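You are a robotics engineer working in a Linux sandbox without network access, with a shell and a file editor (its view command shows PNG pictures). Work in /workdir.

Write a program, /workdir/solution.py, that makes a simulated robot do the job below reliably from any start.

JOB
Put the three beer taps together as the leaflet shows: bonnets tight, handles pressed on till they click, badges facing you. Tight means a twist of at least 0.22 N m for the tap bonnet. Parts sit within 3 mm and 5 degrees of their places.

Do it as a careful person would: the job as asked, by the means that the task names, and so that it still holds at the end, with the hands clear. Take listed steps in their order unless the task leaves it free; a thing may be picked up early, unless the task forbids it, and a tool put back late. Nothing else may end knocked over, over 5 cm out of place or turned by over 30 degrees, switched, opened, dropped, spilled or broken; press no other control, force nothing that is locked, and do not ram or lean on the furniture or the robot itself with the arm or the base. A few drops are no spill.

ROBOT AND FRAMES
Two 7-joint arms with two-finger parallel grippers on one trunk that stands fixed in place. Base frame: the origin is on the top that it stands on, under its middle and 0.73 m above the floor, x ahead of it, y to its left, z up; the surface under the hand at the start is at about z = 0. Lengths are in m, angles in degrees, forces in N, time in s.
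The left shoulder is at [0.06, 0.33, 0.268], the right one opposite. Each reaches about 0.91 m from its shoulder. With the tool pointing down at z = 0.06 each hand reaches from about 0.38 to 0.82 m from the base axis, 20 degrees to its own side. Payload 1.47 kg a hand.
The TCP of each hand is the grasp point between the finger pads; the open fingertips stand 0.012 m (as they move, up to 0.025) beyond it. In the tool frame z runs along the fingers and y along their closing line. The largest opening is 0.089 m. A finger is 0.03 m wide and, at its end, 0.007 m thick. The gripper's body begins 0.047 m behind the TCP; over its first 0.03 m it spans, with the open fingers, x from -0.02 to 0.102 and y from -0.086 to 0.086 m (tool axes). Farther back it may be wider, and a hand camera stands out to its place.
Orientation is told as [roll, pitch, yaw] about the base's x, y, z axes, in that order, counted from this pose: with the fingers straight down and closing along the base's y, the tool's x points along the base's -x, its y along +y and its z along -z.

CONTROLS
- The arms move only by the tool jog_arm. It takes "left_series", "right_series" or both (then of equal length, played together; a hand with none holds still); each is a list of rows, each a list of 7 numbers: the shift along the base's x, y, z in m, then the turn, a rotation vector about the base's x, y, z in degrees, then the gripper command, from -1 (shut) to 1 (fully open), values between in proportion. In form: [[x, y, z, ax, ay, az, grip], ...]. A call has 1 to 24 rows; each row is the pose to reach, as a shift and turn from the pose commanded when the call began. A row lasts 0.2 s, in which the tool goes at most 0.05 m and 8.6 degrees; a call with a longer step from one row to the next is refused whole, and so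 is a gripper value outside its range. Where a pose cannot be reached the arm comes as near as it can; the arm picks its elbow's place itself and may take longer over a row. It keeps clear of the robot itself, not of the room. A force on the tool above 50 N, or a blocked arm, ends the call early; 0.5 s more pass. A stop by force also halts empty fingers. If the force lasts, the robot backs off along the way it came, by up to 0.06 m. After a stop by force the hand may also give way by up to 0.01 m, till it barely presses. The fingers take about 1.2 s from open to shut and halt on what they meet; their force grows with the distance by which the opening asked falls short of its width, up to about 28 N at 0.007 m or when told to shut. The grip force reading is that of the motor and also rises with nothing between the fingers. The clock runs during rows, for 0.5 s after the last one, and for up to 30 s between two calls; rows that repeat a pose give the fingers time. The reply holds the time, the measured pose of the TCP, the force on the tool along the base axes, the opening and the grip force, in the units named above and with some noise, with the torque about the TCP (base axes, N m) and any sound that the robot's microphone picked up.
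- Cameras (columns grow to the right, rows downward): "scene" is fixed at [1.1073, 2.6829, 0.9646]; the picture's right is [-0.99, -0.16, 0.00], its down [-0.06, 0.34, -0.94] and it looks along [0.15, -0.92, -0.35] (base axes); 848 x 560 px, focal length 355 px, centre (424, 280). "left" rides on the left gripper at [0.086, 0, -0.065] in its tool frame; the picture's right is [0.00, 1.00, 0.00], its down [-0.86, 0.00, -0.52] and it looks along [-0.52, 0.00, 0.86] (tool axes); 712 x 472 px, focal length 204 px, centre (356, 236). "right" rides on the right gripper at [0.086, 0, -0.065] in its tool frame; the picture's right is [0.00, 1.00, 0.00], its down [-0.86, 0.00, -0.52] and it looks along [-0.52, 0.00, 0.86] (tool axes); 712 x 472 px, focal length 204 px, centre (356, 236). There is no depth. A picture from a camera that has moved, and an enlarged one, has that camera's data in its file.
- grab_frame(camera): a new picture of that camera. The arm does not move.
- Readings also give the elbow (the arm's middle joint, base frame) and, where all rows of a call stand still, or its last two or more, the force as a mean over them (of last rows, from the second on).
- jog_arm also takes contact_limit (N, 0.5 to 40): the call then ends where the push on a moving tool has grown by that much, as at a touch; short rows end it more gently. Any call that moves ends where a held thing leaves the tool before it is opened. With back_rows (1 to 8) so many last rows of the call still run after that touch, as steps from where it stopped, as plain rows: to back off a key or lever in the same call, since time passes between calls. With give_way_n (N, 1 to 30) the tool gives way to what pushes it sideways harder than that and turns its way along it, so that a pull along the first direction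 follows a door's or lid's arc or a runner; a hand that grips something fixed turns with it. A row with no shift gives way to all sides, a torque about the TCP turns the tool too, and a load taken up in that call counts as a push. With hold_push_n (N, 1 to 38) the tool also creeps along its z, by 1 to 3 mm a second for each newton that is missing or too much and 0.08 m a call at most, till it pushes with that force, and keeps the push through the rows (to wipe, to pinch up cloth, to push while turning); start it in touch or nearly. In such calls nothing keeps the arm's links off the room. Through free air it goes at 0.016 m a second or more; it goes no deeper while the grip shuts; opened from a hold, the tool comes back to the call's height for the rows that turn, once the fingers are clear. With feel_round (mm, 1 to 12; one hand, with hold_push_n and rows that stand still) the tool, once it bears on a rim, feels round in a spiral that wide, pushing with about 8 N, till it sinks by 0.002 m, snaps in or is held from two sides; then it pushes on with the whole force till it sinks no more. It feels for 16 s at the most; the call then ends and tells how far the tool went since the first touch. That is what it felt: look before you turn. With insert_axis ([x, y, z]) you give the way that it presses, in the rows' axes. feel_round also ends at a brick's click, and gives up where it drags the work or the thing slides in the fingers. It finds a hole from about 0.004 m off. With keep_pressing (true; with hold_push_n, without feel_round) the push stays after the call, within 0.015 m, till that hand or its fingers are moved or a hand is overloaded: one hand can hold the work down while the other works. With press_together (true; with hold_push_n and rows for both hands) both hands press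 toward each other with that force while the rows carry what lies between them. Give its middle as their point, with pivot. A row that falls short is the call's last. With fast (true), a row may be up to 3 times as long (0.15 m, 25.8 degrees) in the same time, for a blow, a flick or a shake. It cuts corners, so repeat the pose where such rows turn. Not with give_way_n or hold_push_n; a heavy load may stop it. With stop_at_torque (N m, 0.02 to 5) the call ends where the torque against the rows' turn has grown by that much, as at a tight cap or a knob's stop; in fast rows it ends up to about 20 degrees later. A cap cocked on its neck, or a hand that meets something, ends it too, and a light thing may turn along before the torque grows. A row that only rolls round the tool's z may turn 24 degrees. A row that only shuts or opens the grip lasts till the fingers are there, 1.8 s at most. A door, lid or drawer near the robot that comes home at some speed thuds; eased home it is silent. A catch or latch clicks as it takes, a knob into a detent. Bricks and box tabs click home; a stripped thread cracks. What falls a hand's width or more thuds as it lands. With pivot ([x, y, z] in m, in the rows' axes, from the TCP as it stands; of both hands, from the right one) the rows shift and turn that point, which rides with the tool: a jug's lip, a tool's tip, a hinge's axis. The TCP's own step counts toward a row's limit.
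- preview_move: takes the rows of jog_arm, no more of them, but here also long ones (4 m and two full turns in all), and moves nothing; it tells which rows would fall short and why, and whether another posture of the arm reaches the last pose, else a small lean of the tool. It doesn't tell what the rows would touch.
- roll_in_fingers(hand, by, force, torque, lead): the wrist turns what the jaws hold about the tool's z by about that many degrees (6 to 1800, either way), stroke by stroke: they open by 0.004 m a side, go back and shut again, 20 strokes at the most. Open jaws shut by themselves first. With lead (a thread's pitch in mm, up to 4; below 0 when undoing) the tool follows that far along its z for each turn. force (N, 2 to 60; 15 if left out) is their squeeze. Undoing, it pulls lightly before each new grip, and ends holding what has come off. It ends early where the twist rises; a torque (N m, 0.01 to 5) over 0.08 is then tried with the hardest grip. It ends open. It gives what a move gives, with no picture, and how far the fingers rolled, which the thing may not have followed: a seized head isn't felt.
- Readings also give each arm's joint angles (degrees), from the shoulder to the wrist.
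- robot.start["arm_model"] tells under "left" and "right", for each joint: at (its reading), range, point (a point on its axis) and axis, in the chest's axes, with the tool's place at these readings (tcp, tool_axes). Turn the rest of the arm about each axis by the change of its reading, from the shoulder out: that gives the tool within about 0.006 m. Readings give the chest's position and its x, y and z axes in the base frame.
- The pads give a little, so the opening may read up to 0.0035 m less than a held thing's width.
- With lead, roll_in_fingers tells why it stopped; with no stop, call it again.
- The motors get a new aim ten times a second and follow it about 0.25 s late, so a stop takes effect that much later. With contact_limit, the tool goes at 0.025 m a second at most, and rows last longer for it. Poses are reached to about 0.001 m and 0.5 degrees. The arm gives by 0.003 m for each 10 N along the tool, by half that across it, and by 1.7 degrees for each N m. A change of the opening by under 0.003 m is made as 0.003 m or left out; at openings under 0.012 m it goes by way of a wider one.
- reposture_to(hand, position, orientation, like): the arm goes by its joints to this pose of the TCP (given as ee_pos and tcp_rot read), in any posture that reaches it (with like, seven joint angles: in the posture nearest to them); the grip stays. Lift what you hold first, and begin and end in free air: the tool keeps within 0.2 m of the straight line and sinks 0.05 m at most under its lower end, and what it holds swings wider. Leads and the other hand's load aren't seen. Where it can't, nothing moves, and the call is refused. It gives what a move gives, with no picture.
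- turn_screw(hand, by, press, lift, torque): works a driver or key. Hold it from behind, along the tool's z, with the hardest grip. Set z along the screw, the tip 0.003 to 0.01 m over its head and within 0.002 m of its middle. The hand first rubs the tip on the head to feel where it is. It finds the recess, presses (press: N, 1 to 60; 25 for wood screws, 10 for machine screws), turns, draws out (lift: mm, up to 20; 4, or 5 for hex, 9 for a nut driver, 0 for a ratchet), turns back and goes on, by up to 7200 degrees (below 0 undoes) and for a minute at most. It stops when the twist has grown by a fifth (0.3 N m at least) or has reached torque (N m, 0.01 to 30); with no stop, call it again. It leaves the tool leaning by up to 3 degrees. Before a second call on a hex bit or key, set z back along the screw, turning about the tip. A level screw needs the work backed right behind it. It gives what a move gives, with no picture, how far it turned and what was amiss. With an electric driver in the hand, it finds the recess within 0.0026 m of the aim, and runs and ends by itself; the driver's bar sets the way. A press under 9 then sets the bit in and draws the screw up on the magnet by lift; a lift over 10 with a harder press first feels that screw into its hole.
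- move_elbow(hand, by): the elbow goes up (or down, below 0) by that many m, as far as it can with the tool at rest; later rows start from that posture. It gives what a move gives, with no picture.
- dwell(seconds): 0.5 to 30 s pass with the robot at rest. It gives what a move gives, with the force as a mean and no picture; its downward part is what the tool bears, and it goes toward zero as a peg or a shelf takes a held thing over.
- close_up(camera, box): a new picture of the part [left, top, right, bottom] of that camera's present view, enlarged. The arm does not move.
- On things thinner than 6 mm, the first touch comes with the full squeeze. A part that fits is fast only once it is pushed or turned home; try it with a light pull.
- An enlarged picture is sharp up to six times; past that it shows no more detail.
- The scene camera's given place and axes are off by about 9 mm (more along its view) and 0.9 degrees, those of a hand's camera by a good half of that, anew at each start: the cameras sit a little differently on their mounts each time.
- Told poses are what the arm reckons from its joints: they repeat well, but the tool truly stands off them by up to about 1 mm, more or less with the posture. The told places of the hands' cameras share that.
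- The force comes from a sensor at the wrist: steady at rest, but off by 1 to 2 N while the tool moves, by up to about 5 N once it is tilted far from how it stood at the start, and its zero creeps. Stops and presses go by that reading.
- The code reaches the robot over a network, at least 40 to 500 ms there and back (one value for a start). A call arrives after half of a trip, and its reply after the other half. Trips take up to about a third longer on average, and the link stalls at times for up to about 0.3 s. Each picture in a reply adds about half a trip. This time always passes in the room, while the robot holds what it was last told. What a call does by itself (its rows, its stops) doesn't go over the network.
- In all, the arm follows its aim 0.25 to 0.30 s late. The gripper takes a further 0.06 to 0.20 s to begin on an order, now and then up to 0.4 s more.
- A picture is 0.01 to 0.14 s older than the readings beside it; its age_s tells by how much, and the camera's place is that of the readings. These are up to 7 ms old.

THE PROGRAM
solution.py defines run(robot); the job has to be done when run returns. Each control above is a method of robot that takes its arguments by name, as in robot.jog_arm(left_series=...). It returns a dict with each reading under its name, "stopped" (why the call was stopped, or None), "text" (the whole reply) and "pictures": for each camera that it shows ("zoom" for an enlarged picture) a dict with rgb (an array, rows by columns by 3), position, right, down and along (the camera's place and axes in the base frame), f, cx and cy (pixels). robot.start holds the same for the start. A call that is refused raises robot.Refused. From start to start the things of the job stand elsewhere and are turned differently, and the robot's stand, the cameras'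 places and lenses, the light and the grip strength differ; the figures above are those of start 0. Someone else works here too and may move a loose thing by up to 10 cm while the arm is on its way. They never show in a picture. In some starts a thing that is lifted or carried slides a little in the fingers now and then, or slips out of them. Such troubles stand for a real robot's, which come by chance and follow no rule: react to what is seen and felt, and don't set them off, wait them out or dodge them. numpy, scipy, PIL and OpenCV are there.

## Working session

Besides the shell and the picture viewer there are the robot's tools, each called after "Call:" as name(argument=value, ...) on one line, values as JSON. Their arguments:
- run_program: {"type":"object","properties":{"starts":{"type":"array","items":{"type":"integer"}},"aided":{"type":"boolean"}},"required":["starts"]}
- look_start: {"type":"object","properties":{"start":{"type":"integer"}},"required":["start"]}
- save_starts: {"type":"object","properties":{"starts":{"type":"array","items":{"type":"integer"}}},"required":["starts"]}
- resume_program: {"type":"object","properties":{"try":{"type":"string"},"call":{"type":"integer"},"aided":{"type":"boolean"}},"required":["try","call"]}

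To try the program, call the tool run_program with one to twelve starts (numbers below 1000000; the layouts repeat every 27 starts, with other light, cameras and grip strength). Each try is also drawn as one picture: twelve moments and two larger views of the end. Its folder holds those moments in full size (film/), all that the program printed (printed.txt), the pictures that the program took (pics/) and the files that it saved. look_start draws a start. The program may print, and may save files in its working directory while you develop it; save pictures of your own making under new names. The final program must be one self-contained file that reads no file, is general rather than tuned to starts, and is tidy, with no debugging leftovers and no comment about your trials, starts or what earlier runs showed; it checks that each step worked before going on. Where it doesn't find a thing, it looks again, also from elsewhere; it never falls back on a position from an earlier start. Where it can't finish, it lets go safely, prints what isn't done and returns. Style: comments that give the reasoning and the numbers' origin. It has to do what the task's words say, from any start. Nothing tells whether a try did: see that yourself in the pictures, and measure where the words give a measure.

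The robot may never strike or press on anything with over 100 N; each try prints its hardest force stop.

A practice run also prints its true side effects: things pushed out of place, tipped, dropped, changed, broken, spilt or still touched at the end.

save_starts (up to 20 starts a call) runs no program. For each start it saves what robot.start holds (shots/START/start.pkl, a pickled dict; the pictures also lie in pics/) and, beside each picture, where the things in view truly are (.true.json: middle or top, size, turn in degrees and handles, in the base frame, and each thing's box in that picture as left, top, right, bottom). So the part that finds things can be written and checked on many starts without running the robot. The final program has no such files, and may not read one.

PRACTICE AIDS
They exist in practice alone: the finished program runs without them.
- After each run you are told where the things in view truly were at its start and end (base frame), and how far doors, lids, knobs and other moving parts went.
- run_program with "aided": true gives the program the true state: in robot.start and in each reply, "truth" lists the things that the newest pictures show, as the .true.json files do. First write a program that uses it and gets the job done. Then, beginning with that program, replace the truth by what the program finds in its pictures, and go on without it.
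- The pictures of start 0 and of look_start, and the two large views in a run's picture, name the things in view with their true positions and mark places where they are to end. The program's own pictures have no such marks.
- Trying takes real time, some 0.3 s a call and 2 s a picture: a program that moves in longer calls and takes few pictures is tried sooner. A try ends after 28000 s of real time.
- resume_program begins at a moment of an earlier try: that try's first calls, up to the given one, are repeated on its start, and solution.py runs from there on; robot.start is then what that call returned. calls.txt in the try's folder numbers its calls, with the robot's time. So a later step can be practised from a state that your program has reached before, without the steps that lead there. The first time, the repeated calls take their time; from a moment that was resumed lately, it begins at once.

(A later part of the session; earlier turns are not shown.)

```bash
cd /workdir && cat dev/src/2_vision.py dev/src/3_find.py
```

```text
# ------------------------------------------------------------------------------------------------
# Measuring in pictures
# ------------------------------------------------------------------------------------------------

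class Shot:
    """One picture of the hand camera, with the camera's pose corrected for its mount.

    fingers holds the corners of boxes round the fingers, whose part of the picture is left out.
    """

    def __init__(self, picture, mount, fingers=()):
        self.rgb = np.ascontiguousarray(picture['rgb'])
        # The square root evens out the contrast of edges in light and in shade.
        self.soft = cv2.GaussianBlur(16 * np.sqrt(self.rgb.astype(np.float32) + 4), (0, 0), 0.7)
        self.f = picture['f']
        # The told centre counts from the first pixel's corner, OpenCV from its middle.
        self.centre = np.array([picture['cx'], picture['cy']]) - 0.5
        self.size = np.array(self.rgb.shape[1::-1])
        axes = np.array([picture['right'], picture['down'], picture['along']], float).T
        self.told = Pose(picture['position'], Rotation.from_matrix(axes).as_matrix())
        self.fingers = fingers
        self.correct(mount)

    def correct(self, mount):
        self.camera = self.told @ mount
        self.hidden = self.covered(self.fingers)

    def without_lines(self, pixels):
        """A copy in which light lines thinner than this are wiped out."""
        plain, size = copy.copy(self), 2 * int(pixels / 2) + 1
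        brush = cv2.getStructuringElement(cv2.MORPH_ELLIPSE, (size, size))
        plain.soft = cv2.morphologyEx(self.soft, cv2.MORPH_OPEN, brush)
        return plain

    def covered(self, things):
        """A mask of the pixels that these things, each a cloud of points, take up."""
        mask = np.zeros(self.rgb.shape[:2], np.uint8)
        for points in things:
            outline = np.clip(self.pixels(points), -2e4, 2e4).astype(np.int32)
            cv2.fillConvexPoly(mask, cv2.convexHull(outline), 1)
        return mask

    def pixels(self, points):
        inner = self.camera.inner(points)
        return self.centre + self.f * inner[..., :2] / np.maximum(inner[..., 2:], 1e-3)

    def rays(self, pixels):
        flat = (np.asarray(pixels, float) - self.centre) / self.f
        return unit(np.concatenate([flat, np.ones_like(flat[..., :1])], -1)) @ self.camera.axes.T

    def scale(self, points):
        """Pixels to the metre at these points."""
        return self.f / np.linalg.norm(points - self.camera.place, axis=-1)

    def shows(self, pixels, margin=3):
        inside = ((pixels > margin) & (pixels < self.size - 1 - margin)).all(axis=-1)
        return inside & (self.sample(self.hidden, pixels) == 0)

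    def edges(self, shape, pose):
        """A shape's edges in view: the points on it, their pixels and the edges' directions."""
        points, tangents = shape.edges(pose.inner(self.camera.place))
        pixels = self.pixels(pose.outer(points))
        return points, pixels, unit(self.pixels(pose.outer(points + 1e-4 * tangents)) - pixels)

    @staticmethod
    def sample(image, pixels):
        pixels = np.atleast_2d(pixels).astype(np.float32)
        if pixels.ndim == 2:
            return Shot.sample(image, pixels[None])[0]
        return cv2.remap(image, pixels[..., 0], pixels[..., 1], cv2.INTER_LINEAR,
                         borderMode=cv2.BORDER_REPLICATE)


def find_mount(shots):
    """The camera's true pose in its told frame.

    The camera sits some 5 mm and half a degree off its told place, far more than the parts' fits
    allow. The right correction is the one with which the rays to a mark seen in two pictures meet.
    """
    sift = cv2.SIFT_create(3000, contrastThreshold=0.015, enable_precise_upscale=True)
    marks = []
    for shot in shots:
        keys, looks = sift.detectAndCompute(cv2.cvtColor(shot.rgb, cv2.COLOR_RGB2GRAY), None)
        flat = (np.array([key.pt for key in keys]) - shot.centre) / shot.f
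        marks.append((unit(np.c_[flat, np.ones(len(flat))]), looks))
    pairs = []
    for i, j in itertools.combinations(range(len(shots)), 2):
        if norm(shots[i].told.place - shots[j].told.place) > 0.03:
            for best, second in cv2.BFMatcher().knnMatch(marks[i][1], marks[j][1], k=2):
                if best.distance < 0.72 * second.distance:  # the usual test for a unique match
                    pairs.append([i, j, *marks[i][0][best.queryIdx], *marks[j][0][best.trainIdx]])
    pairs = np.array(pairs)
    # The fingers ride with the camera, so their marks stay put in the picture and tell nothing.
    pairs = pairs[np.linalg.norm(pairs[:, 2:5] - pairs[:, 5:8], axis=1) > 0.02]
    first, second = pairs[:, :2].astype(int).T
    told_axes = np.array([shot.told.axes for shot in shots])
    told_eyes = np.array([shot.told.place for shot in shots])
    focal = np.array([shot.f for shot in shots])
    to_pixels = np.sqrt(2) / np.hypot(1 / focal[first], 1 / focal[second])

    def misses(x):
        """By how many pixels the rays pass each other, for a shift in mm and a turn."""
        axes, eyes = told_axes @ turn(x[3:]), told_eyes + told_axes @ x[:3] / 1000
        a = np.einsum('nij,nj->ni', axes[first], pairs[:, 2:5])
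        b = np.einsum('nij,nj->ni', axes[second], pairs[:, 5:8])
        base = unit(eyes[second] - eyes[first])
        spread = (np.cross(base, a) ** 2 + np.cross(base, b) ** 2).sum(axis=1)
        return to_pixels * (np.cross(a, b) * base).sum(axis=1) / np.sqrt(spread)

    def fitted(x):
        for scale in (2, 1, 0.5):
            x = least_squares(misses, x, loss='cauchy', f_scale=scale, max_nfev=30).x
        return x

    # False matches make local minima, so the fit starts from 6 mm to either side as well.
    x = min(map(fitted, np.vstack([np.zeros(6), 6 * np.eye(3, 6), -6 * np.eye(3, 6)])),
            key=lambda x: np.log1p(np.minimum(misses(x) ** 2, 9)).sum())
    return Pose(x[:3] / 1000, turn(x[3:]))


def grain(image, faint):
    """Each pixel's edge as cosine and sine of twice its normal's angle, so that light to dark
    and dark to light count alike. Slopes well under faint count for little, all others as 1."""
    down, right = cv2.Sobel(image, -1, 0, 1) / 8, cv2.Sobel(image, -1, 1, 0) / 8
    dd, rr, dr = (down * down).sum(-1), (right * right).sum(-1), (down * right).sum(-1)
    return np.dstack([dd - rr, 2 * dr]) / (dd + rr + faint ** 2)[..., None]


def ring_scores(shots, grid, radii):
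    """For each point of a level grid, how well circles of these radii about it show."""
    step = grid[1, 0, 0] - grid[0, 0, 0]
    reach = int(max(radii) / step) + 2
    x, y = np.mgrid[-reach:reach + 1, -reach:reach + 1]
    weight = sum(np.exp(-((np.hypot(x, y) - r / step) / 0.9) ** 2) / np.sqrt(r) for r in radii)
    weight, angle = weight / weight.sum(), 2 * np.arctan2(y, x)
    total, count = 0.0, 0.0
    for shot in shots:
        pixels = shot.pixels(grid)
        edges = grain(cv2.GaussianBlur(shot.sample(shot.soft, pixels), (0, 0), 0.6), 6)
        score = (cv2.filter2D(edges[..., 0], -1, weight * np.cos(angle))
                 + cv2.filter2D(edges[..., 1], -1, weight * np.sin(angle)))
        # A view counts in full once it has more than a pixel for each millimetre.
        vote = shot.shows(pixels, 10) * np.minimum(1, shot.scale(grid) / 1200) ** 2
        total, count = total + vote * score, count + vote
    return total / (count + 0.2)


def peaks(grid, scores, apart, most):
    """The best points of a grid with their scores, no two nearer than apart."""
    scores, found = scores.copy(), []
    for _ in range(most):
        at = np.unravel_index(scores.argmax(), scores.shape)
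        found.append((grid[at], float(scores[at])))
        scores[np.linalg.norm(grid - grid[at], axis=-1) < apart] = -np.inf
    return found


def nearest_edges(shot, pixels, along, span):
    """Look across each expected edge for the real one: its pixels, normals, and if it is there."""
    normals = along[:, ::-1] * [-1, 1]
    offsets = np.arange(-np.ceil(span) - 1, np.ceil(span) + 1.1, 0.5)
    across = pixels[:, None] + offsets[:, None] * normals[:, None]
    profile = sum(shot.sample(shot.soft, across + k * along[:, None]) for k in (-1, 0, 1)) / 3
    slope = np.linalg.norm(profile[:, 2:] - profile[:, :-2], axis=2)
    left, mid, right = slope[:, :-2], slope[:, 1:-1], slope[:, 2:]
    offsets = offsets[2:-2]
    # Of the slope's crests the strong and near one wins; a parabola places it between samples.
    merit = np.sqrt(mid) * np.exp(-0.5 * (offsets / span) ** 2) * (mid >= left) * (mid > right)
    best = np.arange(len(merit)), merit.argmax(axis=1)
    bend = np.minimum(left[best] - 2 * mid[best] + right[best], -1e-6)
    offset = offsets[best[1]] + 0.25 * (left[best] - right[best]) / bend
    # A slope of 4 levels a pixel stands out from the cameras' grain.
    return pixels + offset[:, None] * normals, normals, merit[best] > np.sqrt(4)


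def fit_edges(shots, shape, posed, spread, reaches):
    """Fit a shape to the edges in the pictures; gives its pose and the share of edges that fit.

    posed makes a pose from some numbers, and spread tells how far from 0 each is likely to lie.
    Edges are looked for within each of the reaches in turn, so the fit goes from coarse to fine.
    """
    spread = np.array(spread, float)
    x, support = np.zeros(len(spread)), 0.0
    for reach in reaches:
        pose, found, total = posed(x * spread), [], 0
        for shot in shots:
            points, pixels, along = shot.edges(shape, pose)
            span = max(1.5, reach * shot.scale(pose.place))
            edge, normals, there = nearest_edges(shot, pixels, along, span)
            shown = shot.shows(pixels, 6)
            good = shown & there
            total += shown.sum()
            found.append((shot, points[good], edge[good], normals[good], span / 4))

        def misses(x):
            pose = posed(x * spread)
            return np.concatenate([((shot.pixels(pose.outer(points)) - edge) * normals).sum(1) / fit
                                   for shot, points, edge, normals, fit in found])

        def softened(x):
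            """Far misses are other edges, so their pull fades (a Cauchy loss)."""
            miss = misses(x)
            return np.r_[np.sign(miss) * np.sqrt(np.log1p(miss ** 2)), x]

        x = least_squares(softened, x, max_nfev=12).x
        support = (abs(misses(x)) < 1.5).sum() / max(total, 1)
    return posed(x * spread), float(support)


# ------------------------------------------------------------------------------------------------
# Finding the font and the parts that stand ready
# ------------------------------------------------------------------------------------------------

# Middle hue and half width in degrees, and the saturation from which the colour counts. They are
# the parts' own colours, widened for the cameras' colour cast.
HUES = {'teal': (170, 30, 0.2), 'orange': (24, 17, 0.36), 'purple': (292, 30, 0.25),
        'red': (4, 11, 0.5), 'brass': (39, 12, 0.48)}

# The colours of the parts that are alike for all taps.
MATERIALS = {'piston': 'grey', 'seal': 'red', 'bonnet': 'grey', 'collar': 'brass'}

# Parts known by their ring-shaped top, with the radius of its hole.
RINGS = {'seal': 0.005, 'collar': 0.005, 'bonnet': 0.0053}

# Least score of a likely place, and least share of the edges, for a part to count as found. A
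# real part shows 45 % of its edges and more (the rest mirror or melt into what is behind them).
LEAST_SCORE = {'piston': 0.12, 'seal': 0.2, 'collar': 0.2, 'bonnet': 0.3, 'handle': 0.2,
               'badge': 0.2}
LEAST_SUPPORT = 0.38

# How far to look for edges, step by step, when a place is known roughly and when it is known well.
ROUGH = 0.004, 0.002, 0.0012, 0.0007
FINE = 0.0015, 0.001, 0.0007


def tint(rgb, colour):
    """How much of this colour each pixel has, from 0 to 1."""
    hsv = cv2.cvtColor(rgb.reshape(1, -1, 3).astype(np.float32) / 255, cv2.COLOR_RGB2HSV)
    hue, saturation, value = np.moveaxis(hsv.reshape(rgb.shape), -1, 0)
    if colour == 'grey':
        return np.clip((0.35 - saturation) / 0.1, 0, 1)
    middle, width, least = HUES[colour]
    off = abs(wrapped(hue - middle)) / width
    # The brown counter has the hue of orange, so orange must be vivid as well.
    vivid = saturation * value / (0.4 if colour == 'orange' else 0.12)
    return (np.clip(3 * (1 - off), 0, 1) * np.clip((saturation - least) / 0.12, 0, 1)
            * np.clip(vivid, 0, 1) ** 2)


def filled(shots, colour, points):
    """How surely each point lies inside a thing of this colour: all views must agree."""
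    total, count = 0.0, 0.0
    for shot in shots:
        pixels = shot.pixels(points)
        shown = shot.shows(pixels)
        total = total + shown * np.log(0.1 + 0.9 * tint(shot.sample(shot.rgb, pixels), colour))
        count = count + shown
    return (count >= 2) * np.maximum(np.exp(total / np.maximum(count, 1)) - 0.1, 0) / 0.9


def contrast(image, inside, around):
    """Mean of an image under one mask less its mean under another, at every point."""
    kernel = inside / inside.sum() - around / around.sum()
    return cv2.filter2D(image.astype(np.float32), -1, kernel)


def standing(shots, kind, colour, middle, half, floor):
    """Likely poses of upright parts of a kind on a level surface, with their scores."""
    shape = SHAPES[kind]
    if kind in RINGS:
        colour, hole = MATERIALS[kind], RINGS[kind]
        grid = level_grid(middle, half, floor + shape.height, 0.001)
        face = circle((hole + shape.radius) / 2, 0, 16)[0]
        tops = peaks(grid, ring_scores(shots, grid, (hole, shape.radius)), 0.02, 10)
        return [(Pose(top - shape.height * UP),
                 score * np.sqrt(filled(shots, colour, top + face).mean())) for top, score in tops]
    if kind == 'piston':
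        # The end of the stem, right above the shoulder of the body.
        grid = level_grid(middle, half, floor, 0.001)
        scores = (ring_scores(shots, grid + shape.height * UP, (0.0035,))
                  + ring_scores(shots, grid + 0.0295 * UP, (shape.radius,))) / 2
        return [(Pose(foot), score) for foot, score in peaks(grid, scores, 0.01, 12)]
    # A handle and a badge share their colour. Cut level at the badge's middle and near the top,
    # the one is a disc and the other a bar, each with nothing round it.
    grid = level_grid(middle, half, floor, 0.002)
    x, y = np.mgrid[-24:25, -24:25] * 0.002
    waist, top = (filled(shots, colour, grid + z * UP) for z in (0.049, 0.074))
    if kind == 'handle':
        r = np.hypot(x, y)
        scores = (contrast(waist, r < 0.009, (r > 0.016) & (r < 0.028))
                  + contrast(top, r < 0.011, (r > 0.014) & (r < 0.022))) / 2
        return [(Pose(foot), score) for foot, score in peaks(grid, scores, 0.05, 2)]
    found = []
    for yaw in range(-90, 90, 4):
        axes = turn(yaw * UP)
        deep, wide = (abs(x * axes[0, k] + y * axes[1, k]) for k in (0, 1))
        scores = 0.0
        for cut, half_width in ((waist, 0.028), (top, 0.015)):
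            near = (deep < 0.014) & (wide < half_width + 0.012)
            apart = (deep > 0.007) | (wide > half_width + 0.003)
            scores = scores + contrast(cut, (deep < 0.004) & (wide < half_width), near & apart) / 2
        found += [(Pose(foot, axes), score) for foot, score in peaks(grid, scores, 0.05, 2)]
    found.sort(key=lambda f: -f[1])
    return found[:1] + [f for f in found if norm(f[0].place - found[0][0].place) > 0.05][:1]


def refined(shots, kind, pose, reaches=ROUGH):
    """An upright thing's pose fitted to its edges, and the share of them that is there."""
    return fit_edges(shots, SHAPES[kind],
                     lambda x: Pose(pose.place + x[:3], turn(x[3] * UP) @ pose.axes),
                     [0.003, 0.003, 0.003, 4], reaches)


def leaning(shots, kind, pose, tilt, height=0.008):
    """Like refined, but a badge may lean by about tilt, about the middle of its slot or about its
    point at another height."""
    pivot = pose.outer(height * UP)

    def posed(x):
        swing = turn((tilt + x[3]) * pose.axes[:, 1] * (kind == 'badge'))
        return Pose(pivot + swing @ (pose.place - pivot) + x[:3], swing @ pose.axes)

    return fit_edges(shots, SHAPES[kind], posed, [0.002, 0.002, 0.003, 3], ROUGH)


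def in_stand(shots, kind, pose, reaches, height=0.008):
    """Like refined; but a badge that has been knocked leans in its rack, by up to 12 degrees."""
    fit = refined(shots, kind, pose, reaches)
    if kind == 'badge' and fit[1] < 0.5:
        # Its two rims are so alike that the one is taken for the other from a start 4 mm off.
        fit = max((refined(shots, kind, pose @ Pose([shift, 0, 0], turn(swing * UP)), reaches)
                   for shift in (0, -0.004, 0.004) for swing in (0, -7, 7)), key=lambda fit: fit[1])
    if kind == 'badge':
        other = max((leaning(shots, kind, pose, tilt, height) for tilt in (-11, -6, 6, 11)),
                    key=lambda fit: fit[1])
        # With one more number to fit, a lean always does a little better.
        if other[1] > fit[1] + 0.05:
            return other
    return fit


def find_parts(shots, kind, colour, middle, half, floors):
    """The upright parts of a kind in an area: one of each colour, else up to three."""
    found = []
    for floor in floors:
        for pose, score in standing(shots, kind, colour, middle, half, floor):
            if score > LEAST_SCORE[kind]:
                # It is the disc that was seen of a badge, not its foot.
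                pose, support = in_stand(shots, kind, pose, ROUGH if colour else FINE,
                                         SHAPES['badge'].middle)
                if support > LEAST_SUPPORT and abs(pose.place[2] - floor) < 0.005:
                    found.append((support * score, pose))
    parts = []
    for _, pose in sorted(found, key=lambda f: -f[0]):
        if all(norm(pose.place - part.pose.place) > 0.012 for part in parts):
            parts.append(Part(kind, colour, pose))
    return parts[:1 if colour else 3]


def find_font(shots, middle, half):
    """The font's pose, from three rims in a row with sockets behind them, or None."""
    grid = level_grid(middle, half, RIM, 0.001)
    rings = peaks(grid, ring_scores(shots, grid, (0.0137, 0.0084)), 0.03, 6)
    options = []
    for left, centre, right in itertools.permutations([p for p, s in rings if s > 0.25], 3):
        if abs(norm(right - left) - 2 * PITCH) < 0.004 and norm(left + right - 2 * centre) < 0.005:
            across = unit(right - left)
            font = Pose((left + centre + right) / 3 - RIM * UP,
                        np.c_[np.cross(across, UP), across, UP])
            sockets = [font @ Pose([-SOCKET_BACK, y, SOCKET_TOP]) for y in (-PITCH, 0, PITCH)]
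            options.append((sum(refined(shots, 'socket', s, FINE)[1] for s in sockets), font))
    return max(options, key=lambda o: o[0])[1] if options else None


def read_colours(shot, font):
    """The taps' colours from left to right as the leaflet's drawings show them, or None."""
    # The leaflet lies in shade, so ink is judged against the paper and at an even brightness.
    soft = cv2.GaussianBlur(shot.rgb.astype(np.float32), (0, 0), 0.8)
    height, width = soft.shape[:2]
    ink = soft / np.percentile(soft[height // 3:, width // 4:-width // 4], 70, axis=(0, 1))
    light = ink.max(axis=2)
    even = 200 * ink / (light[..., None] + 0.05)
    blobs = {}
    for colour in COLOURS:
        mask = (tint(even, colour) > 0.5) & (light > 0.12)
        _, _, stats, centres = cv2.connectedComponentsWithStats(mask.astype(np.uint8))
        blobs[colour] = [(c, area) for c, area in zip(centres, stats[:, 4]) if 15 < area < 4000]
    left, right = shot.pixels(font.outer([[-0.15, -0.1, 0.05], [-0.15, 0.1, 0.05]]))
    votes = {}
    # A drawing of the taps has three blobs of like size, evenly spaced in a row behind the font.
    for order in itertools.permutations(COLOURS):
        for trio in itertools.product(*(blobs[colour] for colour in order)):
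            (a, b, c), areas = zip(*trio)
            span = norm(c - a)
            if (max(areas) < 2 * min(areas) and span < 12 * np.sqrt(min(areas))
                    and (c - a) @ unit(right - left) > 0.8 * span
                    and norm(a + c - 2 * b) < 0.2 * span and (shot.rays(b) @ font.axes)[0] < 0):
                votes[order] = votes.get(order, 0) + min(areas)
    return max(votes, key=votes.get) if votes else None


def printed(shot, pose):
    """Whether the face of a badge on its x side bears the print.

    The print has a thin white ring near the rim, over 20 grey levels lighter than the ground on
    either side of it; the back is plain to within the picture's grain.
    """
    rings = [circle(r, 0.004, 60)[0][:, [2, 0, 1]] + SHAPES['badge'].middle * UP
             for r in np.arange(0.023, 0.0286, 0.0003)]
    pixels = shot.pixels(pose.outer(rings))
    light = shot.sample(shot.rgb, pixels).min(axis=2).astype(float)
    light = light[:, shot.shows(pixels).all(axis=0)]
    ridge = light[4:-4] - np.maximum(light[:-8], light[8:])
    print('   print', light.shape[1], light.shape[1] and np.median(ridge.max(axis=0)))  #dbg
    return light.shape[1] >= 15 and np.median(ridge.max(axis=0)) > 8


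# ------------------------------------------------------------------------------------------------
# Finding a part that has fallen or been moved
# ------------------------------------------------------------------------------------------------

# The ways in which a part may rest, as its tilt and its roll about its own axis: first on a level
# floor, then leaning on something. A lying handle rests on its foot and on its thick end, 3 degrees
# off level.
ATTITUDES = {
    'piston': ([(0, 0), (90, 0)], [(tilt, 0) for tilt in (20, 38, 56, 74, 106, 122)]),
    'seal': ([(0, 0), (90, 0)], [(22, 0), (45, 0), (68, 0)]),
    'bonnet': ([(0, 0), (90, 0), (180, 0)], [(tilt, 0) for tilt in (22, 45, 68, 112, 135, 158)]),
    'collar': ([(0, 0), (90, 0)], [(22, 0), (45, 0), (68, 0)]),
    'handle': ([(0, 0), (87, 0)], [(tilt, 0) for tilt in (20, 38, 56, 72, 102, 118)]),
    'badge': ([(0, 0), (90, 0)],
              [(tilt, roll) for tilt in (75, 90, 105) for roll in (-16, 0, 16)] + [(55, 0), (125, 0)]),
}

# With all poses free to try, other things show up to half of a part's edges by chance.
SURE_SUPPORT = 0.58


def changes(before, after, grid, known):
    """How much each point of a level grid differs between two rounds of the same views.

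    known holds clouds of points round things that are known to have come or gone. Shadows and
    reflections change in some views only, so the median over the views is taken.
    """
    cuts = []
    for old, new in zip(before, after):
        # Each is laid on the grid by its own pose, as the arm repeats a pose to half a degree only.
        then, now = old.pixels(grid), new.pixels(grid)
        change = np.linalg.norm(old.sample(old.soft, then) - new.sample(new.soft, now), axis=2)
        explained = cv2.dilate(new.covered(known), np.ones((5, 5), np.uint8))
        counts = old.shows(then) & new.shows(now) & (new.sample(explained, now) == 0)
        # Averaged over about the size of the smallest part.
        total, share = (cv2.GaussianBlur(a.astype(np.float32), (0, 0), 2.5)
                        for a in (change * counts, counts))
        cuts.append(np.ma.array(total / np.maximum(share, 0.5), mask=share < 0.3))
    cuts = np.ma.array(cuts)
    return np.ma.median(cuts, axis=0).filled(0) * (cuts.count(axis=0) >= 2)


def stray_scores(before, after, grid, known, colour):
    """How likely a part of this colour has come to lie at each point of a level grid."""
    def tinted(shots):
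        pixels = [shot.pixels(grid - 0.006 * UP) for shot in shots]
        cuts = np.ma.array([np.ma.array(tint(shot.sample(shot.rgb, at), colour), mask=~shot.shows(at))
                            for shot, at in zip(shots, pixels)])
        return cv2.GaussianBlur(np.ma.median(cuts, axis=0).filled(0).astype(np.float32), (0, 0), 2.5)

    # It may lie just where another part stood, and steel shows its colour badly; so neither a
    # change that is explained nor one without the colour is ruled out.
    change = changes(before, after, grid, known) + 0.4 * changes(before, after, grid, [])
    return change * (0.2 + np.maximum(tinted(after) - tinted(before), 0))


def flat_edges(shots, grid):
    """Where the counter shows an edge from above: of a board, a peg, the tray, or its own."""
    cuts = []
    for shot in shots:
        pixels = shot.pixels(grid)
        cuts.append(np.ma.array(shot.sample(shot.soft, pixels),
                                mask=np.dstack([~shot.shows(pixels)] * 3)))
    # The median wipes out what is tall, which shows at another place in each view.
    plan = cv2.GaussianBlur(np.ma.median(np.ma.array(cuts), axis=0).filled(0), (0, 0), 1)
    # The wood's grain stays under 15 levels from cell to cell; a board's edge has 40 and more.
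    steps = cv2.morphologyEx(plan, cv2.MORPH_GRADIENT, np.ones((3, 3)))
    return np.linalg.norm(steps, axis=2) > 25


def resting_poses(shape, attitudes):
    """A part at these tilts and rolls and at all headings, each time with its middle above the
    origin and its lowest point at z = 0."""
    # The end of a long part moves far with its heading, so that is tried in finer steps.
    step = 6 if shape.height > 0.03 else 12
    poses = []
    for tilt, roll in attitudes:
        headings = range(0, 360, step)
        if tilt % 180 == 0:
            headings = range(0, 180, 10) if isinstance(shape, Badge) else [0]
        for yaw in headings:
            axes = turn(yaw * UP) @ turn([0, tilt, 0]) @ turn(roll * UP)
            middle = axes[:, 2] * shape.height / 2
            poses.append(Pose([-middle[0], -middle[1], -(shape.skin @ axes[2]).min()], axes))
    return poses


def find_fallen(shots, kind, spot, taken):
    """A part that rests in any way near a spot, but with its middle at none of the taken places.

    Gives its pose and the share of its edges that is there.
    """
    shape = SHAPES[kind]
    if kind == 'badge':
        # The white ring of its print, 1.5 mm wide, would be taken for its outline.
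        shape = SHAPES['whole badge']
        shots = [shot.without_lines(0.0028 * shot.scale(spot)) for shot in shots]
    grid = level_grid(spot, [0.014 + 0.3 * shape.height] * 2, 0, 0.002).reshape(-1, 3)
    for place in taken:
        grid = grid[np.linalg.norm((grid - place)[:, :2], axis=1) > 0.012]
    # Edges are smeared over 1 mm so that none is missed between the points of the grid.
    fields = [cv2.GaussianBlur(grain(shot.soft, 2), (0, 0), 0.001 * shot.scale(spot))
              for shot in shots]

    def slid(pose):
        """The pose slid to where its edges show best, and how well that is."""
        total, count = 0.0, 0
        for shot, field in zip(shots, fields):
            points, _, along = (a[::3] for a in shot.edges(shape, pose.shifted(spot * [1, 1, 0])))
            wanted = np.c_[along[:, 0] ** 2 - along[:, 1] ** 2, -2 * along[:, 0] * along[:, 1]]
            seen = shot.sample(field, shot.pixels(grid[:, None] + pose.outer(points)))
            total, count = total + np.einsum('gpk,pk->g', seen, wanted), count + len(points)
        # Dividing by the root favours neither poses with few edges in view nor those with many.
        return total.max() / np.sqrt(count), pose.shifted(grid[total.argmax()])

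    def fitted(start):
        middle = start.outer(shape.height / 2 * UP)

        def posed(x):
            swing = turn(x[3:])
            return Pose(middle + x[:3] + swing @ (start.place - middle), swing @ start.axes)

        # The last reach is no finer than the bonnet's flutes are deep.
        pose, support = fit_edges(shots, shape, posed, [0.004] * 3 + [12] * 3,
                                  (0.004, 0.003, 0.002, 0.0013, 0.001))
        return support * sum(len(shot.edges(shape, pose)[0]) for shot in shots) ** 0.25, support, pose

    found = [(0.0, 0.0, Pose(spot))]
    for attitudes in ATTITUDES[kind] if len(grid) else ():
        likely = [slid(rest.shifted(floor * UP))
                  for rest in resting_poses(shape, attitudes) for floor in (0, BOARD, TRAY)]
        found += [fitted(pose) for _, pose in sorted(likely, key=lambda option: -option[0])[:10]]
        found.sort(key=lambda fit: -fit[0])
        print('   fallen', [('%.2f' % m, '%.2f' % s, int(p.tilt()), int(heading(p.axes[:, 2]))) for m, s, p in found[:4]])  #dbg
        if found[0][1] > SURE_SUPPORT:
            break
    return found[0][2], found[0][1]
```

```bash
cd /workdir && cat dev/src/4_hand.py dev/src/5_space.py
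```

```text
# ------------------------------------------------------------------------------------------------
# The arm. The font and all parts are within the left arm's reach, so it works alone.
# ------------------------------------------------------------------------------------------------

SHOULDER = np.array([0.06, 0.33, 0.268])
UPPER_ARM, FOREARM, FLANGE = 0.298, 0.351, 0.247  # shoulder to elbow to wrist, and on to the TCP
FULL_OPENING = 0.0889
FINGERS_DOWN = np.diag([-1.0, 1.0, -1.0])


class Trouble(Exception):
    """A step did not work; it may be tried again."""


class Blocked(Exception):
    """The arm met something, or the hand did so twice; going on would only strike it again."""


class Stance(Pose):
    """A pose of the tool: turned by yaw, with the wrist leant to the camera's side by lean.

    The fingers always close along a level line. yaw is not wrapped, since the wrist cannot turn
    all the way round.
    """

    def __init__(self, place, yaw, lean=0.0):
        super().__init__(place, turn(yaw * UP) @ turn([0, -lean, 0]) @ FINGERS_DOWN)
        self.yaw, self.lean = float(yaw), float(lean)

    def shifted(self, shift):
        return Stance(self.place + shift, self.yaw, self.lean)

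    def backed(self, distance):
        """The stance drawn back along the fingers."""
        return self.shifted(-distance * self.axes[:, 2])

    def posture(self):
        """The places of elbow and wrist and the forearm's slope, or None if it is out of reach.

        The arm keeps clear of itself only, and a wall and a window sill are close behind it. So
        its posture is worked out here, with the elbow above the line from shoulder to wrist.
        """
        tool = self.axes[:, 2]
        flange = self.place - FLANGE * tool - SHOULDER
        if np.hypot(flange[0], flange[1]) < 0.17:
            return None
        forearm = unit(flange * [1, 1, 0])
        for _ in range(5):
            # The wrist's centre is 0.076 m off the tool's axis toward the forearm, so it is found
            # in rounds.
            wrist = flange - 0.076 * unit(forearm - tool * (forearm @ tool))
            reach, out = norm(wrist), unit(wrist * [1, 1, 0])
            if not 0.13 < reach < 0.63:
                return None
            rise = np.arcsin(wrist[2] / reach) + np.arccos(
                (UPPER_ARM ** 2 + reach ** 2 - FOREARM ** 2) / (2 * UPPER_ARM * reach))
            elbow = UPPER_ARM * (np.cos(rise) * out + np.sin(rise) * UP)
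            # The forearm's axis points 12.75 degrees below the line from elbow to wrist.
            slope = np.arctan2((wrist - elbow)[2], (wrist - elbow) @ out) - np.radians(12.75)
            forearm = np.cos(slope) * out + np.sin(slope) * UP
        return SHOULDER + elbow, SHOULDER + wrist, slope

    def path_to(self, goal, step, degrees):
        swing = np.hypot(goal.yaw - self.yaw, goal.lean - self.lean)
        count = int(np.ceil(max(norm(goal.place - self.place) / step, swing / degrees, 1e-6)))
        start, end = ([*s.place, s.yaw, s.lean] for s in (self, goal))
        return [Stance(v[:3], *v[3:]) for v in np.linspace(start, end, count + 1)[1:]]


def outward(place):
    """The yaw at which the camera is on the side away from the shoulder: mid-range for joint 7."""
    return heading(place - SHOULDER) - 180


def comfortable(stance):
    """Whether the arm holds this stance clear of the wall and with its wrist well in range."""
    if stance.posture is None:
        return False
    elbow, wrist, slope = stance.posture
    tool, out = stance.axes[:, 2], unit((wrist - SHOULDER) * [1, 1, 0])
    flange = stance.place - FLANGE * tool
    roll = np.degrees(np.arctan2(tool[1] * out[0] - tool[0] * out[1],
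                                 tool @ (np.sin(slope) * out - np.cos(slope) * UP)))
    bend = np.degrees(np.arccos((np.cos(slope) * out + np.sin(slope) * UP) @ tool))
    twist = heading((flange - wrist) @ stance.axes)
    # The elbow and its housing, 0.11 m to its side, stay 0.075 m and more from the wall at
    # x = -0.24. That leaves room for the play of joint 3, which swings the elbow the further the
    # more the upper arm leans back. Swung far to the right, the shoulder's housing would turn
    # toward the sill.
    clear = (elbow[0] > -0.095 and elbow[0] - 0.11 * out[1] > -0.165
             and (elbow[0] > -0.03 or elbow[2] > 0.485) and heading(out) > -35)
    # Things stand on the sill up to x = -0.1, and the camera reaches 0.11 m out from the tool.
    clear = clear and min(stance.place[0], flange[0], wrist[0]) > 0.05
    # With the wrist nearly straight, its joints spin for a small move of the tool.
    return (clear and bend > 15 and abs(roll) < 115 and abs(twist) < 158
            and abs(stance.yaw - outward(flange)) < 158)


def fingertip(opening):
    """How far the fingertips stand beyond the TCP: they swing on links 0.055 m long."""
    return np.sqrt(0.055 ** 2 - (opening / 2 - 0.009) ** 2) - 0.03


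@functools.cache
def hand_boxes(opening):
    """Boxes (low corner, high corner) round the hand in the tool frame: three for each finger,
    then the links, the gripper's body as it widens to the wrist, a block on it, and the camera."""
    tip, half = fingertip(opening), opening / 2
    finger = [((-0.015, half, tip - 0.028), (0.015, half + 0.008, tip)),
              ((-0.015, half, tip - 0.047), (0.015, half + 0.016, tip - 0.028)),
              ((-0.012, half, tip - 0.058), (0.012, half + 0.025, tip - 0.04))]
    other = [((a[0], -b[1], a[2]), (b[0], -a[1], b[2])) for a, b in finger]
    links = 0.056 + 0.35 * opening
    return np.array(finger + other + [
        ((-0.012, -links, -0.08), (0.012, links, max(tip - 0.07, -0.047) - 0.003)),
        ((-0.02, -0.052, -0.077), (0.038, 0.052, -0.047)),
        ((-0.031, -0.052, -0.11), (0.038, 0.052, -0.077)),
        ((-0.046, -0.052, -0.25), (0.046, 0.052, -0.11)),
        ((-0.057, -0.018, -0.112), (-0.02, 0.018, -0.076)),
        ((0.03, -0.018, -0.12), (0.11, 0.018, -0.056))])


def corners(box):
    return np.array(list(itertools.product(*zip(*box))))


def gap(points, boxes):
    """The least distance of any of the points from any of the boxes."""
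    boxes = np.asarray(boxes, float)
    outside = np.maximum(boxes[:, None, 0] - points, points - boxes[:, None, 1])
    return float(np.sqrt((np.maximum(outside, 0) ** 2).sum(axis=2).min(initial=1.0)))


class Hand:
    """The left arm with its gripper and camera.

    pose is what the arm reads, stance what it is meant to hold, and aim the pose from which the
    robot counts the next rows.
    """

    def __init__(self, robot):
        self.robot = robot
        self.take(robot.start)
        self.stance = Stance(self.pose.place, wrapped(robot.start['left_tcp_rot'][2], -135))
        self.aim = self.pose
        self.opening = self.width
        self.holds = 0.0  # the width of what is carried
        self.clicks = self.knocks = 0
        self.zero = self.force
        self.mount = Pose(np.zeros(3))
        first = Shot(robot.start['pictures']['left'], self.mount)
        self.camera = self.pose.inverse() @ first.told
        self.f, self.size = first.f, first.size

    def call(self, control, **arguments):
        try:
            return getattr(self.robot, control)(**arguments)
        except self.robot.Refused as refusal:
            raise Trouble(f'{control} was refused: {refusal}') from None

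    def take(self, reply):
        self.reply = reply
        axes = Rotation.from_euler('xyz', reply['left_tcp_rot'], degrees=True).as_matrix()
        self.pose = Pose(reply['left_ee_pos'], axes @ FINGERS_DOWN)
        self.force = np.array(reply['left_force'])
        self.twist = reply['left_moment'][2]
        self.width = reply['left_width']

    def rows(self, stances):
        grip = np.clip(2 * self.opening / FULL_OPENING - 1, -1, 1)
        return [np.r_[s.place - self.aim.place, turn_between(self.aim.axes, s.axes), grip].tolist()
                for s in stances]

    def lost_hold(self):
        # The pads give by up to 0.0035 m.
        return self.width < self.holds - 0.004

    def jog(self, stances, **options):
        """Go through these stances; gives why the move was stopped, or None."""
        self.take(self.call('jog_arm', left_series=self.rows(stances), **options))
        stopped = self.reply['stopped']
        self.clicks += 'snap' in self.reply['text'] or 'click' in self.reply['text']
        if stopped:
            near = min([self.stance] + stances,
                       key=lambda s: norm(turn_between(s.axes, self.pose.axes)))
            yaw = near.yaw + turn_between(near.axes, self.pose.axes)[2]
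            self.stance, self.aim = Stance(self.pose.place, yaw, near.lean), self.pose
        else:
            self.stance = self.aim = stances[-1]
        self.knocks += 'passed its limit' in (stopped or '')
        if stopped and ('on something outside' in stopped or self.knocks > 1):
            self.knocks = 0
            raise Blocked(stopped)
        if self.lost_hold():
            raise Trouble('the part left the fingers')
        return stopped

    def move(self, goal, step=0.035, **options):
        """Go straight to a stance; gives why the move was stopped, or None."""
        # Steps stay under a row's 0.05 m and 8.6 degrees; the last row repeats to come to rest.
        path = self.stance.path_to(goal, step, 7.5)
        for k in range(0, len(path), 20):
            rows = path[k:k + 20]
            stopped = self.jog(rows + rows[-1:], **options)
            if stopped:
                return stopped
        return None

    def go(self, goal, step=0.035):
        """Go straight to a stance through free air."""
        for _ in range(2):
            stopped = self.move(goal, step)
            if stopped:
                raise Trouble(f'the arm was stopped: {stopped}')
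            if norm(self.pose.place - goal.place) < 0.004:
                # In free air what is left is the arm's own error; half is made up next time.
                self.aim = Pose((self.aim.place + self.pose.place) / 2,
                                turn(turn_between(goal.axes, self.pose.axes) / 2) @ goal.axes)
                return
            self.stance, self.aim = Stance(self.pose.place, goal.yaw, goal.lean), self.pose
        raise Trouble('the arm fell short of its goal')

    def settle(self, goal):
        """Go to a stance to within 0.3 mm sideways, about the play in the parts' fits."""
        for _ in range(4):
            self.go(goal)
            if norm((self.pose.place - goal.place) * [1, 1, 0.4]) < 0.0003:
                return

    def tare(self):
        """Count the push from here: the sensor's zero creeps and changes with the lean."""
        self.zero = self.force

    def push(self):
        return self.force - self.zero

    def press(self, lowest, most, home=-1.0):
        """Push straight down till the TCP is at the height lowest, the push reaches most, a click
        is heard, or the tool sinks no further once it is under the height home.

        Sideways it gives way to the push, so that a part is led by its guide and does not jam.
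        """
        # The tool is pushed aside by 0.15 mm for each newton; along its axis, with the pads, 0.45.
        axis, clicks = self.pose.place + 0.00015 * self.push(), self.clicks
        for _ in range(40):
            push, height = self.push(), self.pose.place[2]
            if push[2] > most or height < lowest or self.clicks > clicks:
                return
            step = min(0.003, 0.00045 * (most - push[2]) + 0.0005)
            side = (0.6 * (axis - self.pose.place) + 0.0002 * push) * [1, 1, 0]
            stopped = self.jog([self.stance.shifted(side - step * UP)])
            if stopped or (height < home and height - self.pose.place[2] < 0.3 * step):
                return

    def ease_off(self):
        """Take the spring out of the arm, so that it does not jump when the fingers open."""
        self.jog([Stance(self.pose.place, self.stance.yaw, self.stance.lean)] * 2)

    def feel_round(self, millimetres):
        """Spiral on a rim till the held part sinks in."""
        start = self.stance
        if not self.jog([start], hold_push_n=8, feel_round=millimetres, insert_axis=[0, 0, -1]):
            # Without a stop the arm stays sprung: it aims 0.6 mm a newton beyond where it reads.
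            self.stance = Stance(self.pose.place, start.yaw, start.lean)
            self.aim = self.stance.shifted(-0.0006 * self.push())

    def untwist(self):
        """Undo the drift of joints 1 and 3 against each other, which turns the upper arm's
        housings toward the wall. Small steps keep the tool where it is."""
        for _ in range(4):
            joints = np.array(self.reply['left_joint angles'])
            if abs(joints[2]) < 18:
                return
            like = joints + np.clip(joints[2], -22, 22) * np.array([1, 0, -1, 0, 0, 0, 0])
            self.aim = self.pose
            self.take(self.call('reposture_to', hand='left', position=self.reply['left_ee_pos'],
                                orientation=self.reply['left_tcp_rot'], like=like.tolist()))

    def reaches(self, stances):
        return 'fall short' not in self.call('preview_move', left_series=self.rows(stances))['text']

    def grip(self, opening):
        self.opening, self.holds = opening, 0.0
        self.jog([self.stance] * 2)

    def park_other(self):
        """Draw the right hand back to its own side, at its height, out of the left wrist's way."""
        shift = -0.15 - self.reply['right_ee_pos'][1]
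        if shift < -0.01:
            rows = [[0, float(y), 0, 0, 0, 0, 1] for y in np.linspace(0, shift, 12)]
            self.take(self.call('jog_arm', right_series=rows))

    def look(self, at=None, extent=None):
        """A picture; if a point is given, enlarged to what lies within extent of it."""
        if at is None:
            picture = self.call('grab_frame', camera='left')['pictures']['left']
        else:
            inner = (self.pose @ self.camera @ self.mount).inner(at)
            zoom = np.clip(self.size[1] / 2 * norm(inner) / (self.f * extent), 1.2, 6)
            half = self.size / 2 / zoom
            middle = np.clip(self.size / 2 + self.f * inner[:2] / inner[2], half, self.size - half)
            box = [int(round(v)) for v in (*(middle - half), *(middle + half))]
            picture = self.call('close_up', camera='left', box=box)['pictures']['zoom']
        fingers = [self.pose.outer(corners(box)) for box in hand_boxes(self.width)[:6]]
        return Shot(picture, self.mount, fingers)


# ------------------------------------------------------------------------------------------------
# Keeping clear
# ------------------------------------------------------------------------------------------------

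def font_surface(font):
    """Points on the font and on the leaflet that leans back behind it."""
    points = [level_grid((-0.0275, 0), (0.0725, 0.15), 0.006, 0.007),  # the foot plate
              level_grid((0.005, 0), (0.03, 0.125), TRAY, 0.006)]
    for y in (-PITCH, 0, PITCH):
        # A tap tapers down to its spout, and a level neck joins it to the bar.
        points += [circle(np.interp(z, (0.052, 0.068), (0.005, 0.014)), z, 12)[0] + [0, y, 0]
                   for z in np.linspace(0.031, RIM, 11)]
        points += [circle(0.013, x, 8)[0][:, [2, 0, 1]] + [0, y, 0.082]
                   for x in np.arange(-0.05, -0.015, 0.008)]
        points += [level_grid((-SOCKET_BACK, y), (0.008, 0.016), SOCKET_TOP - down, 0.008)
                   for down in (0, 0.01, 0.02)]
    # The bar, and the two pillars that carry it.
    points += [circle(0.019, y, 12)[0][:, [0, 2, 1]] + [-SOCKET_BACK, 0, 0.076]
               for y in np.arange(-0.14, 0.141, 0.008)]
    points += [level_grid((-SOCKET_BACK, y), (0.02, 0.005), z, 0.01)
               for y in (-0.126, 0.126) for z in np.arange(0.015, 0.08, 0.008)]
    points += [level_grid((-0.115 - 0.7 * z, 0.04), (0, 0.26), z, 0.015)
               for z in np.arange(0, 0.28, 0.015)]
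    return font.outer(np.vstack([p.reshape(-1, 3) for p in points]))


def stand_surface(part):
    """Points on top of what a part stands in or on: a ring, the rack's rails, a peg or nothing."""
    points = {'piston': circle(0.011, 0.008, 10)[0],
              'badge': level_grid((0, 0), (0.01, 0.04), 0.012, 0.01).reshape(-1, 3),
              'bonnet': np.zeros((0, 3))}.get(part.kind, circle(0.003, 0.012, 4)[0])
    return part.pose.outer(points)


MARGIN = 0.012  # in passing: the error of the models and of a hand that cuts a corner


def clearance(stance, points, opening, held=None):
    """How near the arm, with what it holds, comes to the points or to the counter.

    It is below 0 for a stance that the arm should not take at all.
    """
    if not comfortable(stance):
        return -1.0
    boxes, near = hand_boxes(opening), stance.inner(points)
    # What is not within 0.02 m of the hand's outermost measures cannot matter.
    near = near[(abs(near - [0.015, 0, -0.08]) < [0.115, 0.11, 0.19]).all(axis=1)]
    # The counter is flat and known, so it may come 3 mm nearer than anything else. Under all but
    # the fingers there may be a board, whose edges alone are known.
    lowest = stance.place[2] + (boxes * stance.axes[2]).min(axis=1).sum(axis=1)
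    clear = min(gap(near, boxes), min(lowest[:6].min(), lowest[6:].min() - BOARD) + 0.003,
                gap(points, [[stance.posture[1]] * 2]) - 0.055)  # the wrist's housing, as a ball
    if held:
        clear = min(clear, held.shape.distance(held.pose.inner(near)).min(initial=1.0),
                    stance.outer(held.surface())[:, 2].min())
    return clear


def route(start, goal, points, opening, held):
    """The stances on the shortest of some ways to a goal that keep clear, or None."""
    def open_way(a, b, margin=MARGIN):
        path = a.path_to(b, 0.012, 6)
        # The end and every fourth stance first, since most ways fail there already.
        return all(clearance(s, points, opening, held) >= margin for s in path[::-4] + path)

    @functools.cache
    def exits(end):
        """Stances above and beside an end that can be reached from it, and the end itself."""
        # An end that is close to things may be left in any way that comes no closer.
        margin = np.clip(0.8 * clearance(end, points, opening, held), 1e-4, MARGIN)
        asides = [np.zeros(3)] + [turn((outward(end.place) + swing) * UP) @ [-out, 0, 0]
                                  for out in (-0.06, 0.06, 0.12) for swing in (-40, 0, 40)]
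        found = [end.shifted(aside + rise * UP)
                 for rise in (0, 0.03, 0.06, 0.1, 0.15, 0.2) for aside in asides]
        return [end] + found[1:], functools.cache(lambda s: s is end or open_way(end, s, margin))

    @functools.cache
    def direct(a, b):
        (firsts, may_leave), (lasts, may_arrive) = exits(a), exits(b)
        ways = [(a, first, last, b) for first in firsts for last in lasts]
        ways.sort(key=lambda way: sum(norm(p.place - q.place) for p, q in zip(way, way[1:])))
        return next((list(dict.fromkeys(way))[1:] for way in ways if may_leave(way[1])
                     and may_arrive(way[2]) and open_way(way[1], way[2])), None)

    # Between stances that lean far, the wrist may have to come upright on the way.
    hubs = [Stance([0.33, np.clip(end.place[1], 0.45, 0.75), 0.3], end.yaw) for end in (start, goal)]
    for stops in ([], hubs[:1], hubs[1:], hubs):
        ends = [start, *stops, goal]
        if all(map(direct, ends, ends[1:])):
            return sum(map(direct, ends, ends[1:]), [])
    return None


class Space:
    """What stands on the counter, and the ways of the hand round it."""

    def __init__(self, hand):
        self.hand = hand
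        self.fixed = np.zeros((0, 3))
        self.loose, self.mounted = [], []
        self.unsure = []                # a stray part as it was last known
        self.felt = []                  # points at which the fingertips met something unseen
        self.edges = np.zeros((0, 3))   # points on what may be the edges of boards
        self.held = None

    def obstacles(self, *but):
        parts = [part for part in self.loose + self.mounted + self.unsure if part not in but]
        return np.vstack([self.fixed] + self.felt + [part.surface() for part in parts])

    def free(self, stance, points, margin=MARGIN):
        return clearance(stance, points, self.hand.width, self.held) >= margin

    def set_opening(self, opening):
        """Open or close the empty fingers, further back if they would sweep over something."""
        hand, points = self.hand, self.obstacles()
        for _ in range(4):
            swept = np.vstack([hand_boxes(width) for width in np.linspace(hand.width, opening, 5)])
            if gap(hand.stance.inner(points), swept) > 0.004:
                break
            hand.go(hand.stance.backed(0.02))
        hand.grip(opening)

    def travel(self, goal):
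        """Take the hand to a stance by a way that keeps clear."""
        hand, points = self.hand, self.obstacles()
        way = route(hand.stance, goal, points, hand.width, self.held)
        if way is None:
            raise Trouble('no clear way was found')
        for end in way:
            # A long turn is made in pieces, between which the arm's posture is put right.
            for stance in hand.stance.path_to(end, 1, 75):
                if self.free(hand.stance, points):
                    hand.untwist()
                hand.go(stance)

    def viewpoint(self, target, yaw, lean=0, distance=0.19, side=0.0, unhidden=False):
        """A free stance, near the one asked for, that sees the target above the fingertips.

        With unhidden, nothing known may stand in the line of sight.
        """
        points = self.obstacles()
        options = itertools.product((0, 0.03, 0.06, 0.1, 0.15), range(-40, 41, 5),
                                    range(-60, 61, 20))
        # 0.03 m further away costs as much as 18 degrees off the direction asked for.
        for further, more, swing in sorted(options, key=lambda o: np.abs(o) @ [600, 1, 1]):
            # 8 degrees above the camera's axis the fingers are just out of the way.
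            sight = (distance + further) * np.array([-0.39, 0, 0.92]) + [0, side, 0]
            axes = Stance(target, yaw + swing, lean + more).axes
            stance = Stance(target - axes @ (self.hand.camera.place + sight), yaw + swing,
                            lean + more)
            if -30 <= stance.lean <= 45 and self.free(stance, points, MARGIN + 0.003):
                ray = np.linspace(target - axes @ sight, target - 0.04 * axes @ unit(sight), 16)
                if not unhidden or np.linalg.norm(points - ray[:, None], axis=2).min() > 0.012:
                    return stance
        raise Trouble('no place to look from was found')

    def stereo(self, target, extent, yaw, lean=0, distance=0.19):
        """Two enlarged pictures of what lies within extent of a point, 0.07 m apart."""
        # The side away from the shoulder, which takes the elbow away from the wall.
        side = np.copysign(0.07, (SHOULDER - target) @ Stance(target, yaw).axes[:, 1])
        shots = []
        for offset in (side, 0):
            self.travel(self.viewpoint(target, yaw, lean, distance, offset))
            shots.append(self.hand.look(target, extent))
        return shots

    def look_round(self, target, extent):
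        """Enlarged pictures of a point from up to four sides, aslant to show ends and flanks."""
        shots = []
        for swing in (90, 30, -30, -90):
            with contextlib.suppress(Trouble):
                stance = self.viewpoint(target, outward(target) + swing, 20, unhidden=True)
                if not shots or norm(stance.place - self.hand.pose.place) > 0.01:
                    self.travel(stance)
                    shots.append(self.hand.look(target, extent))
        return shots
```

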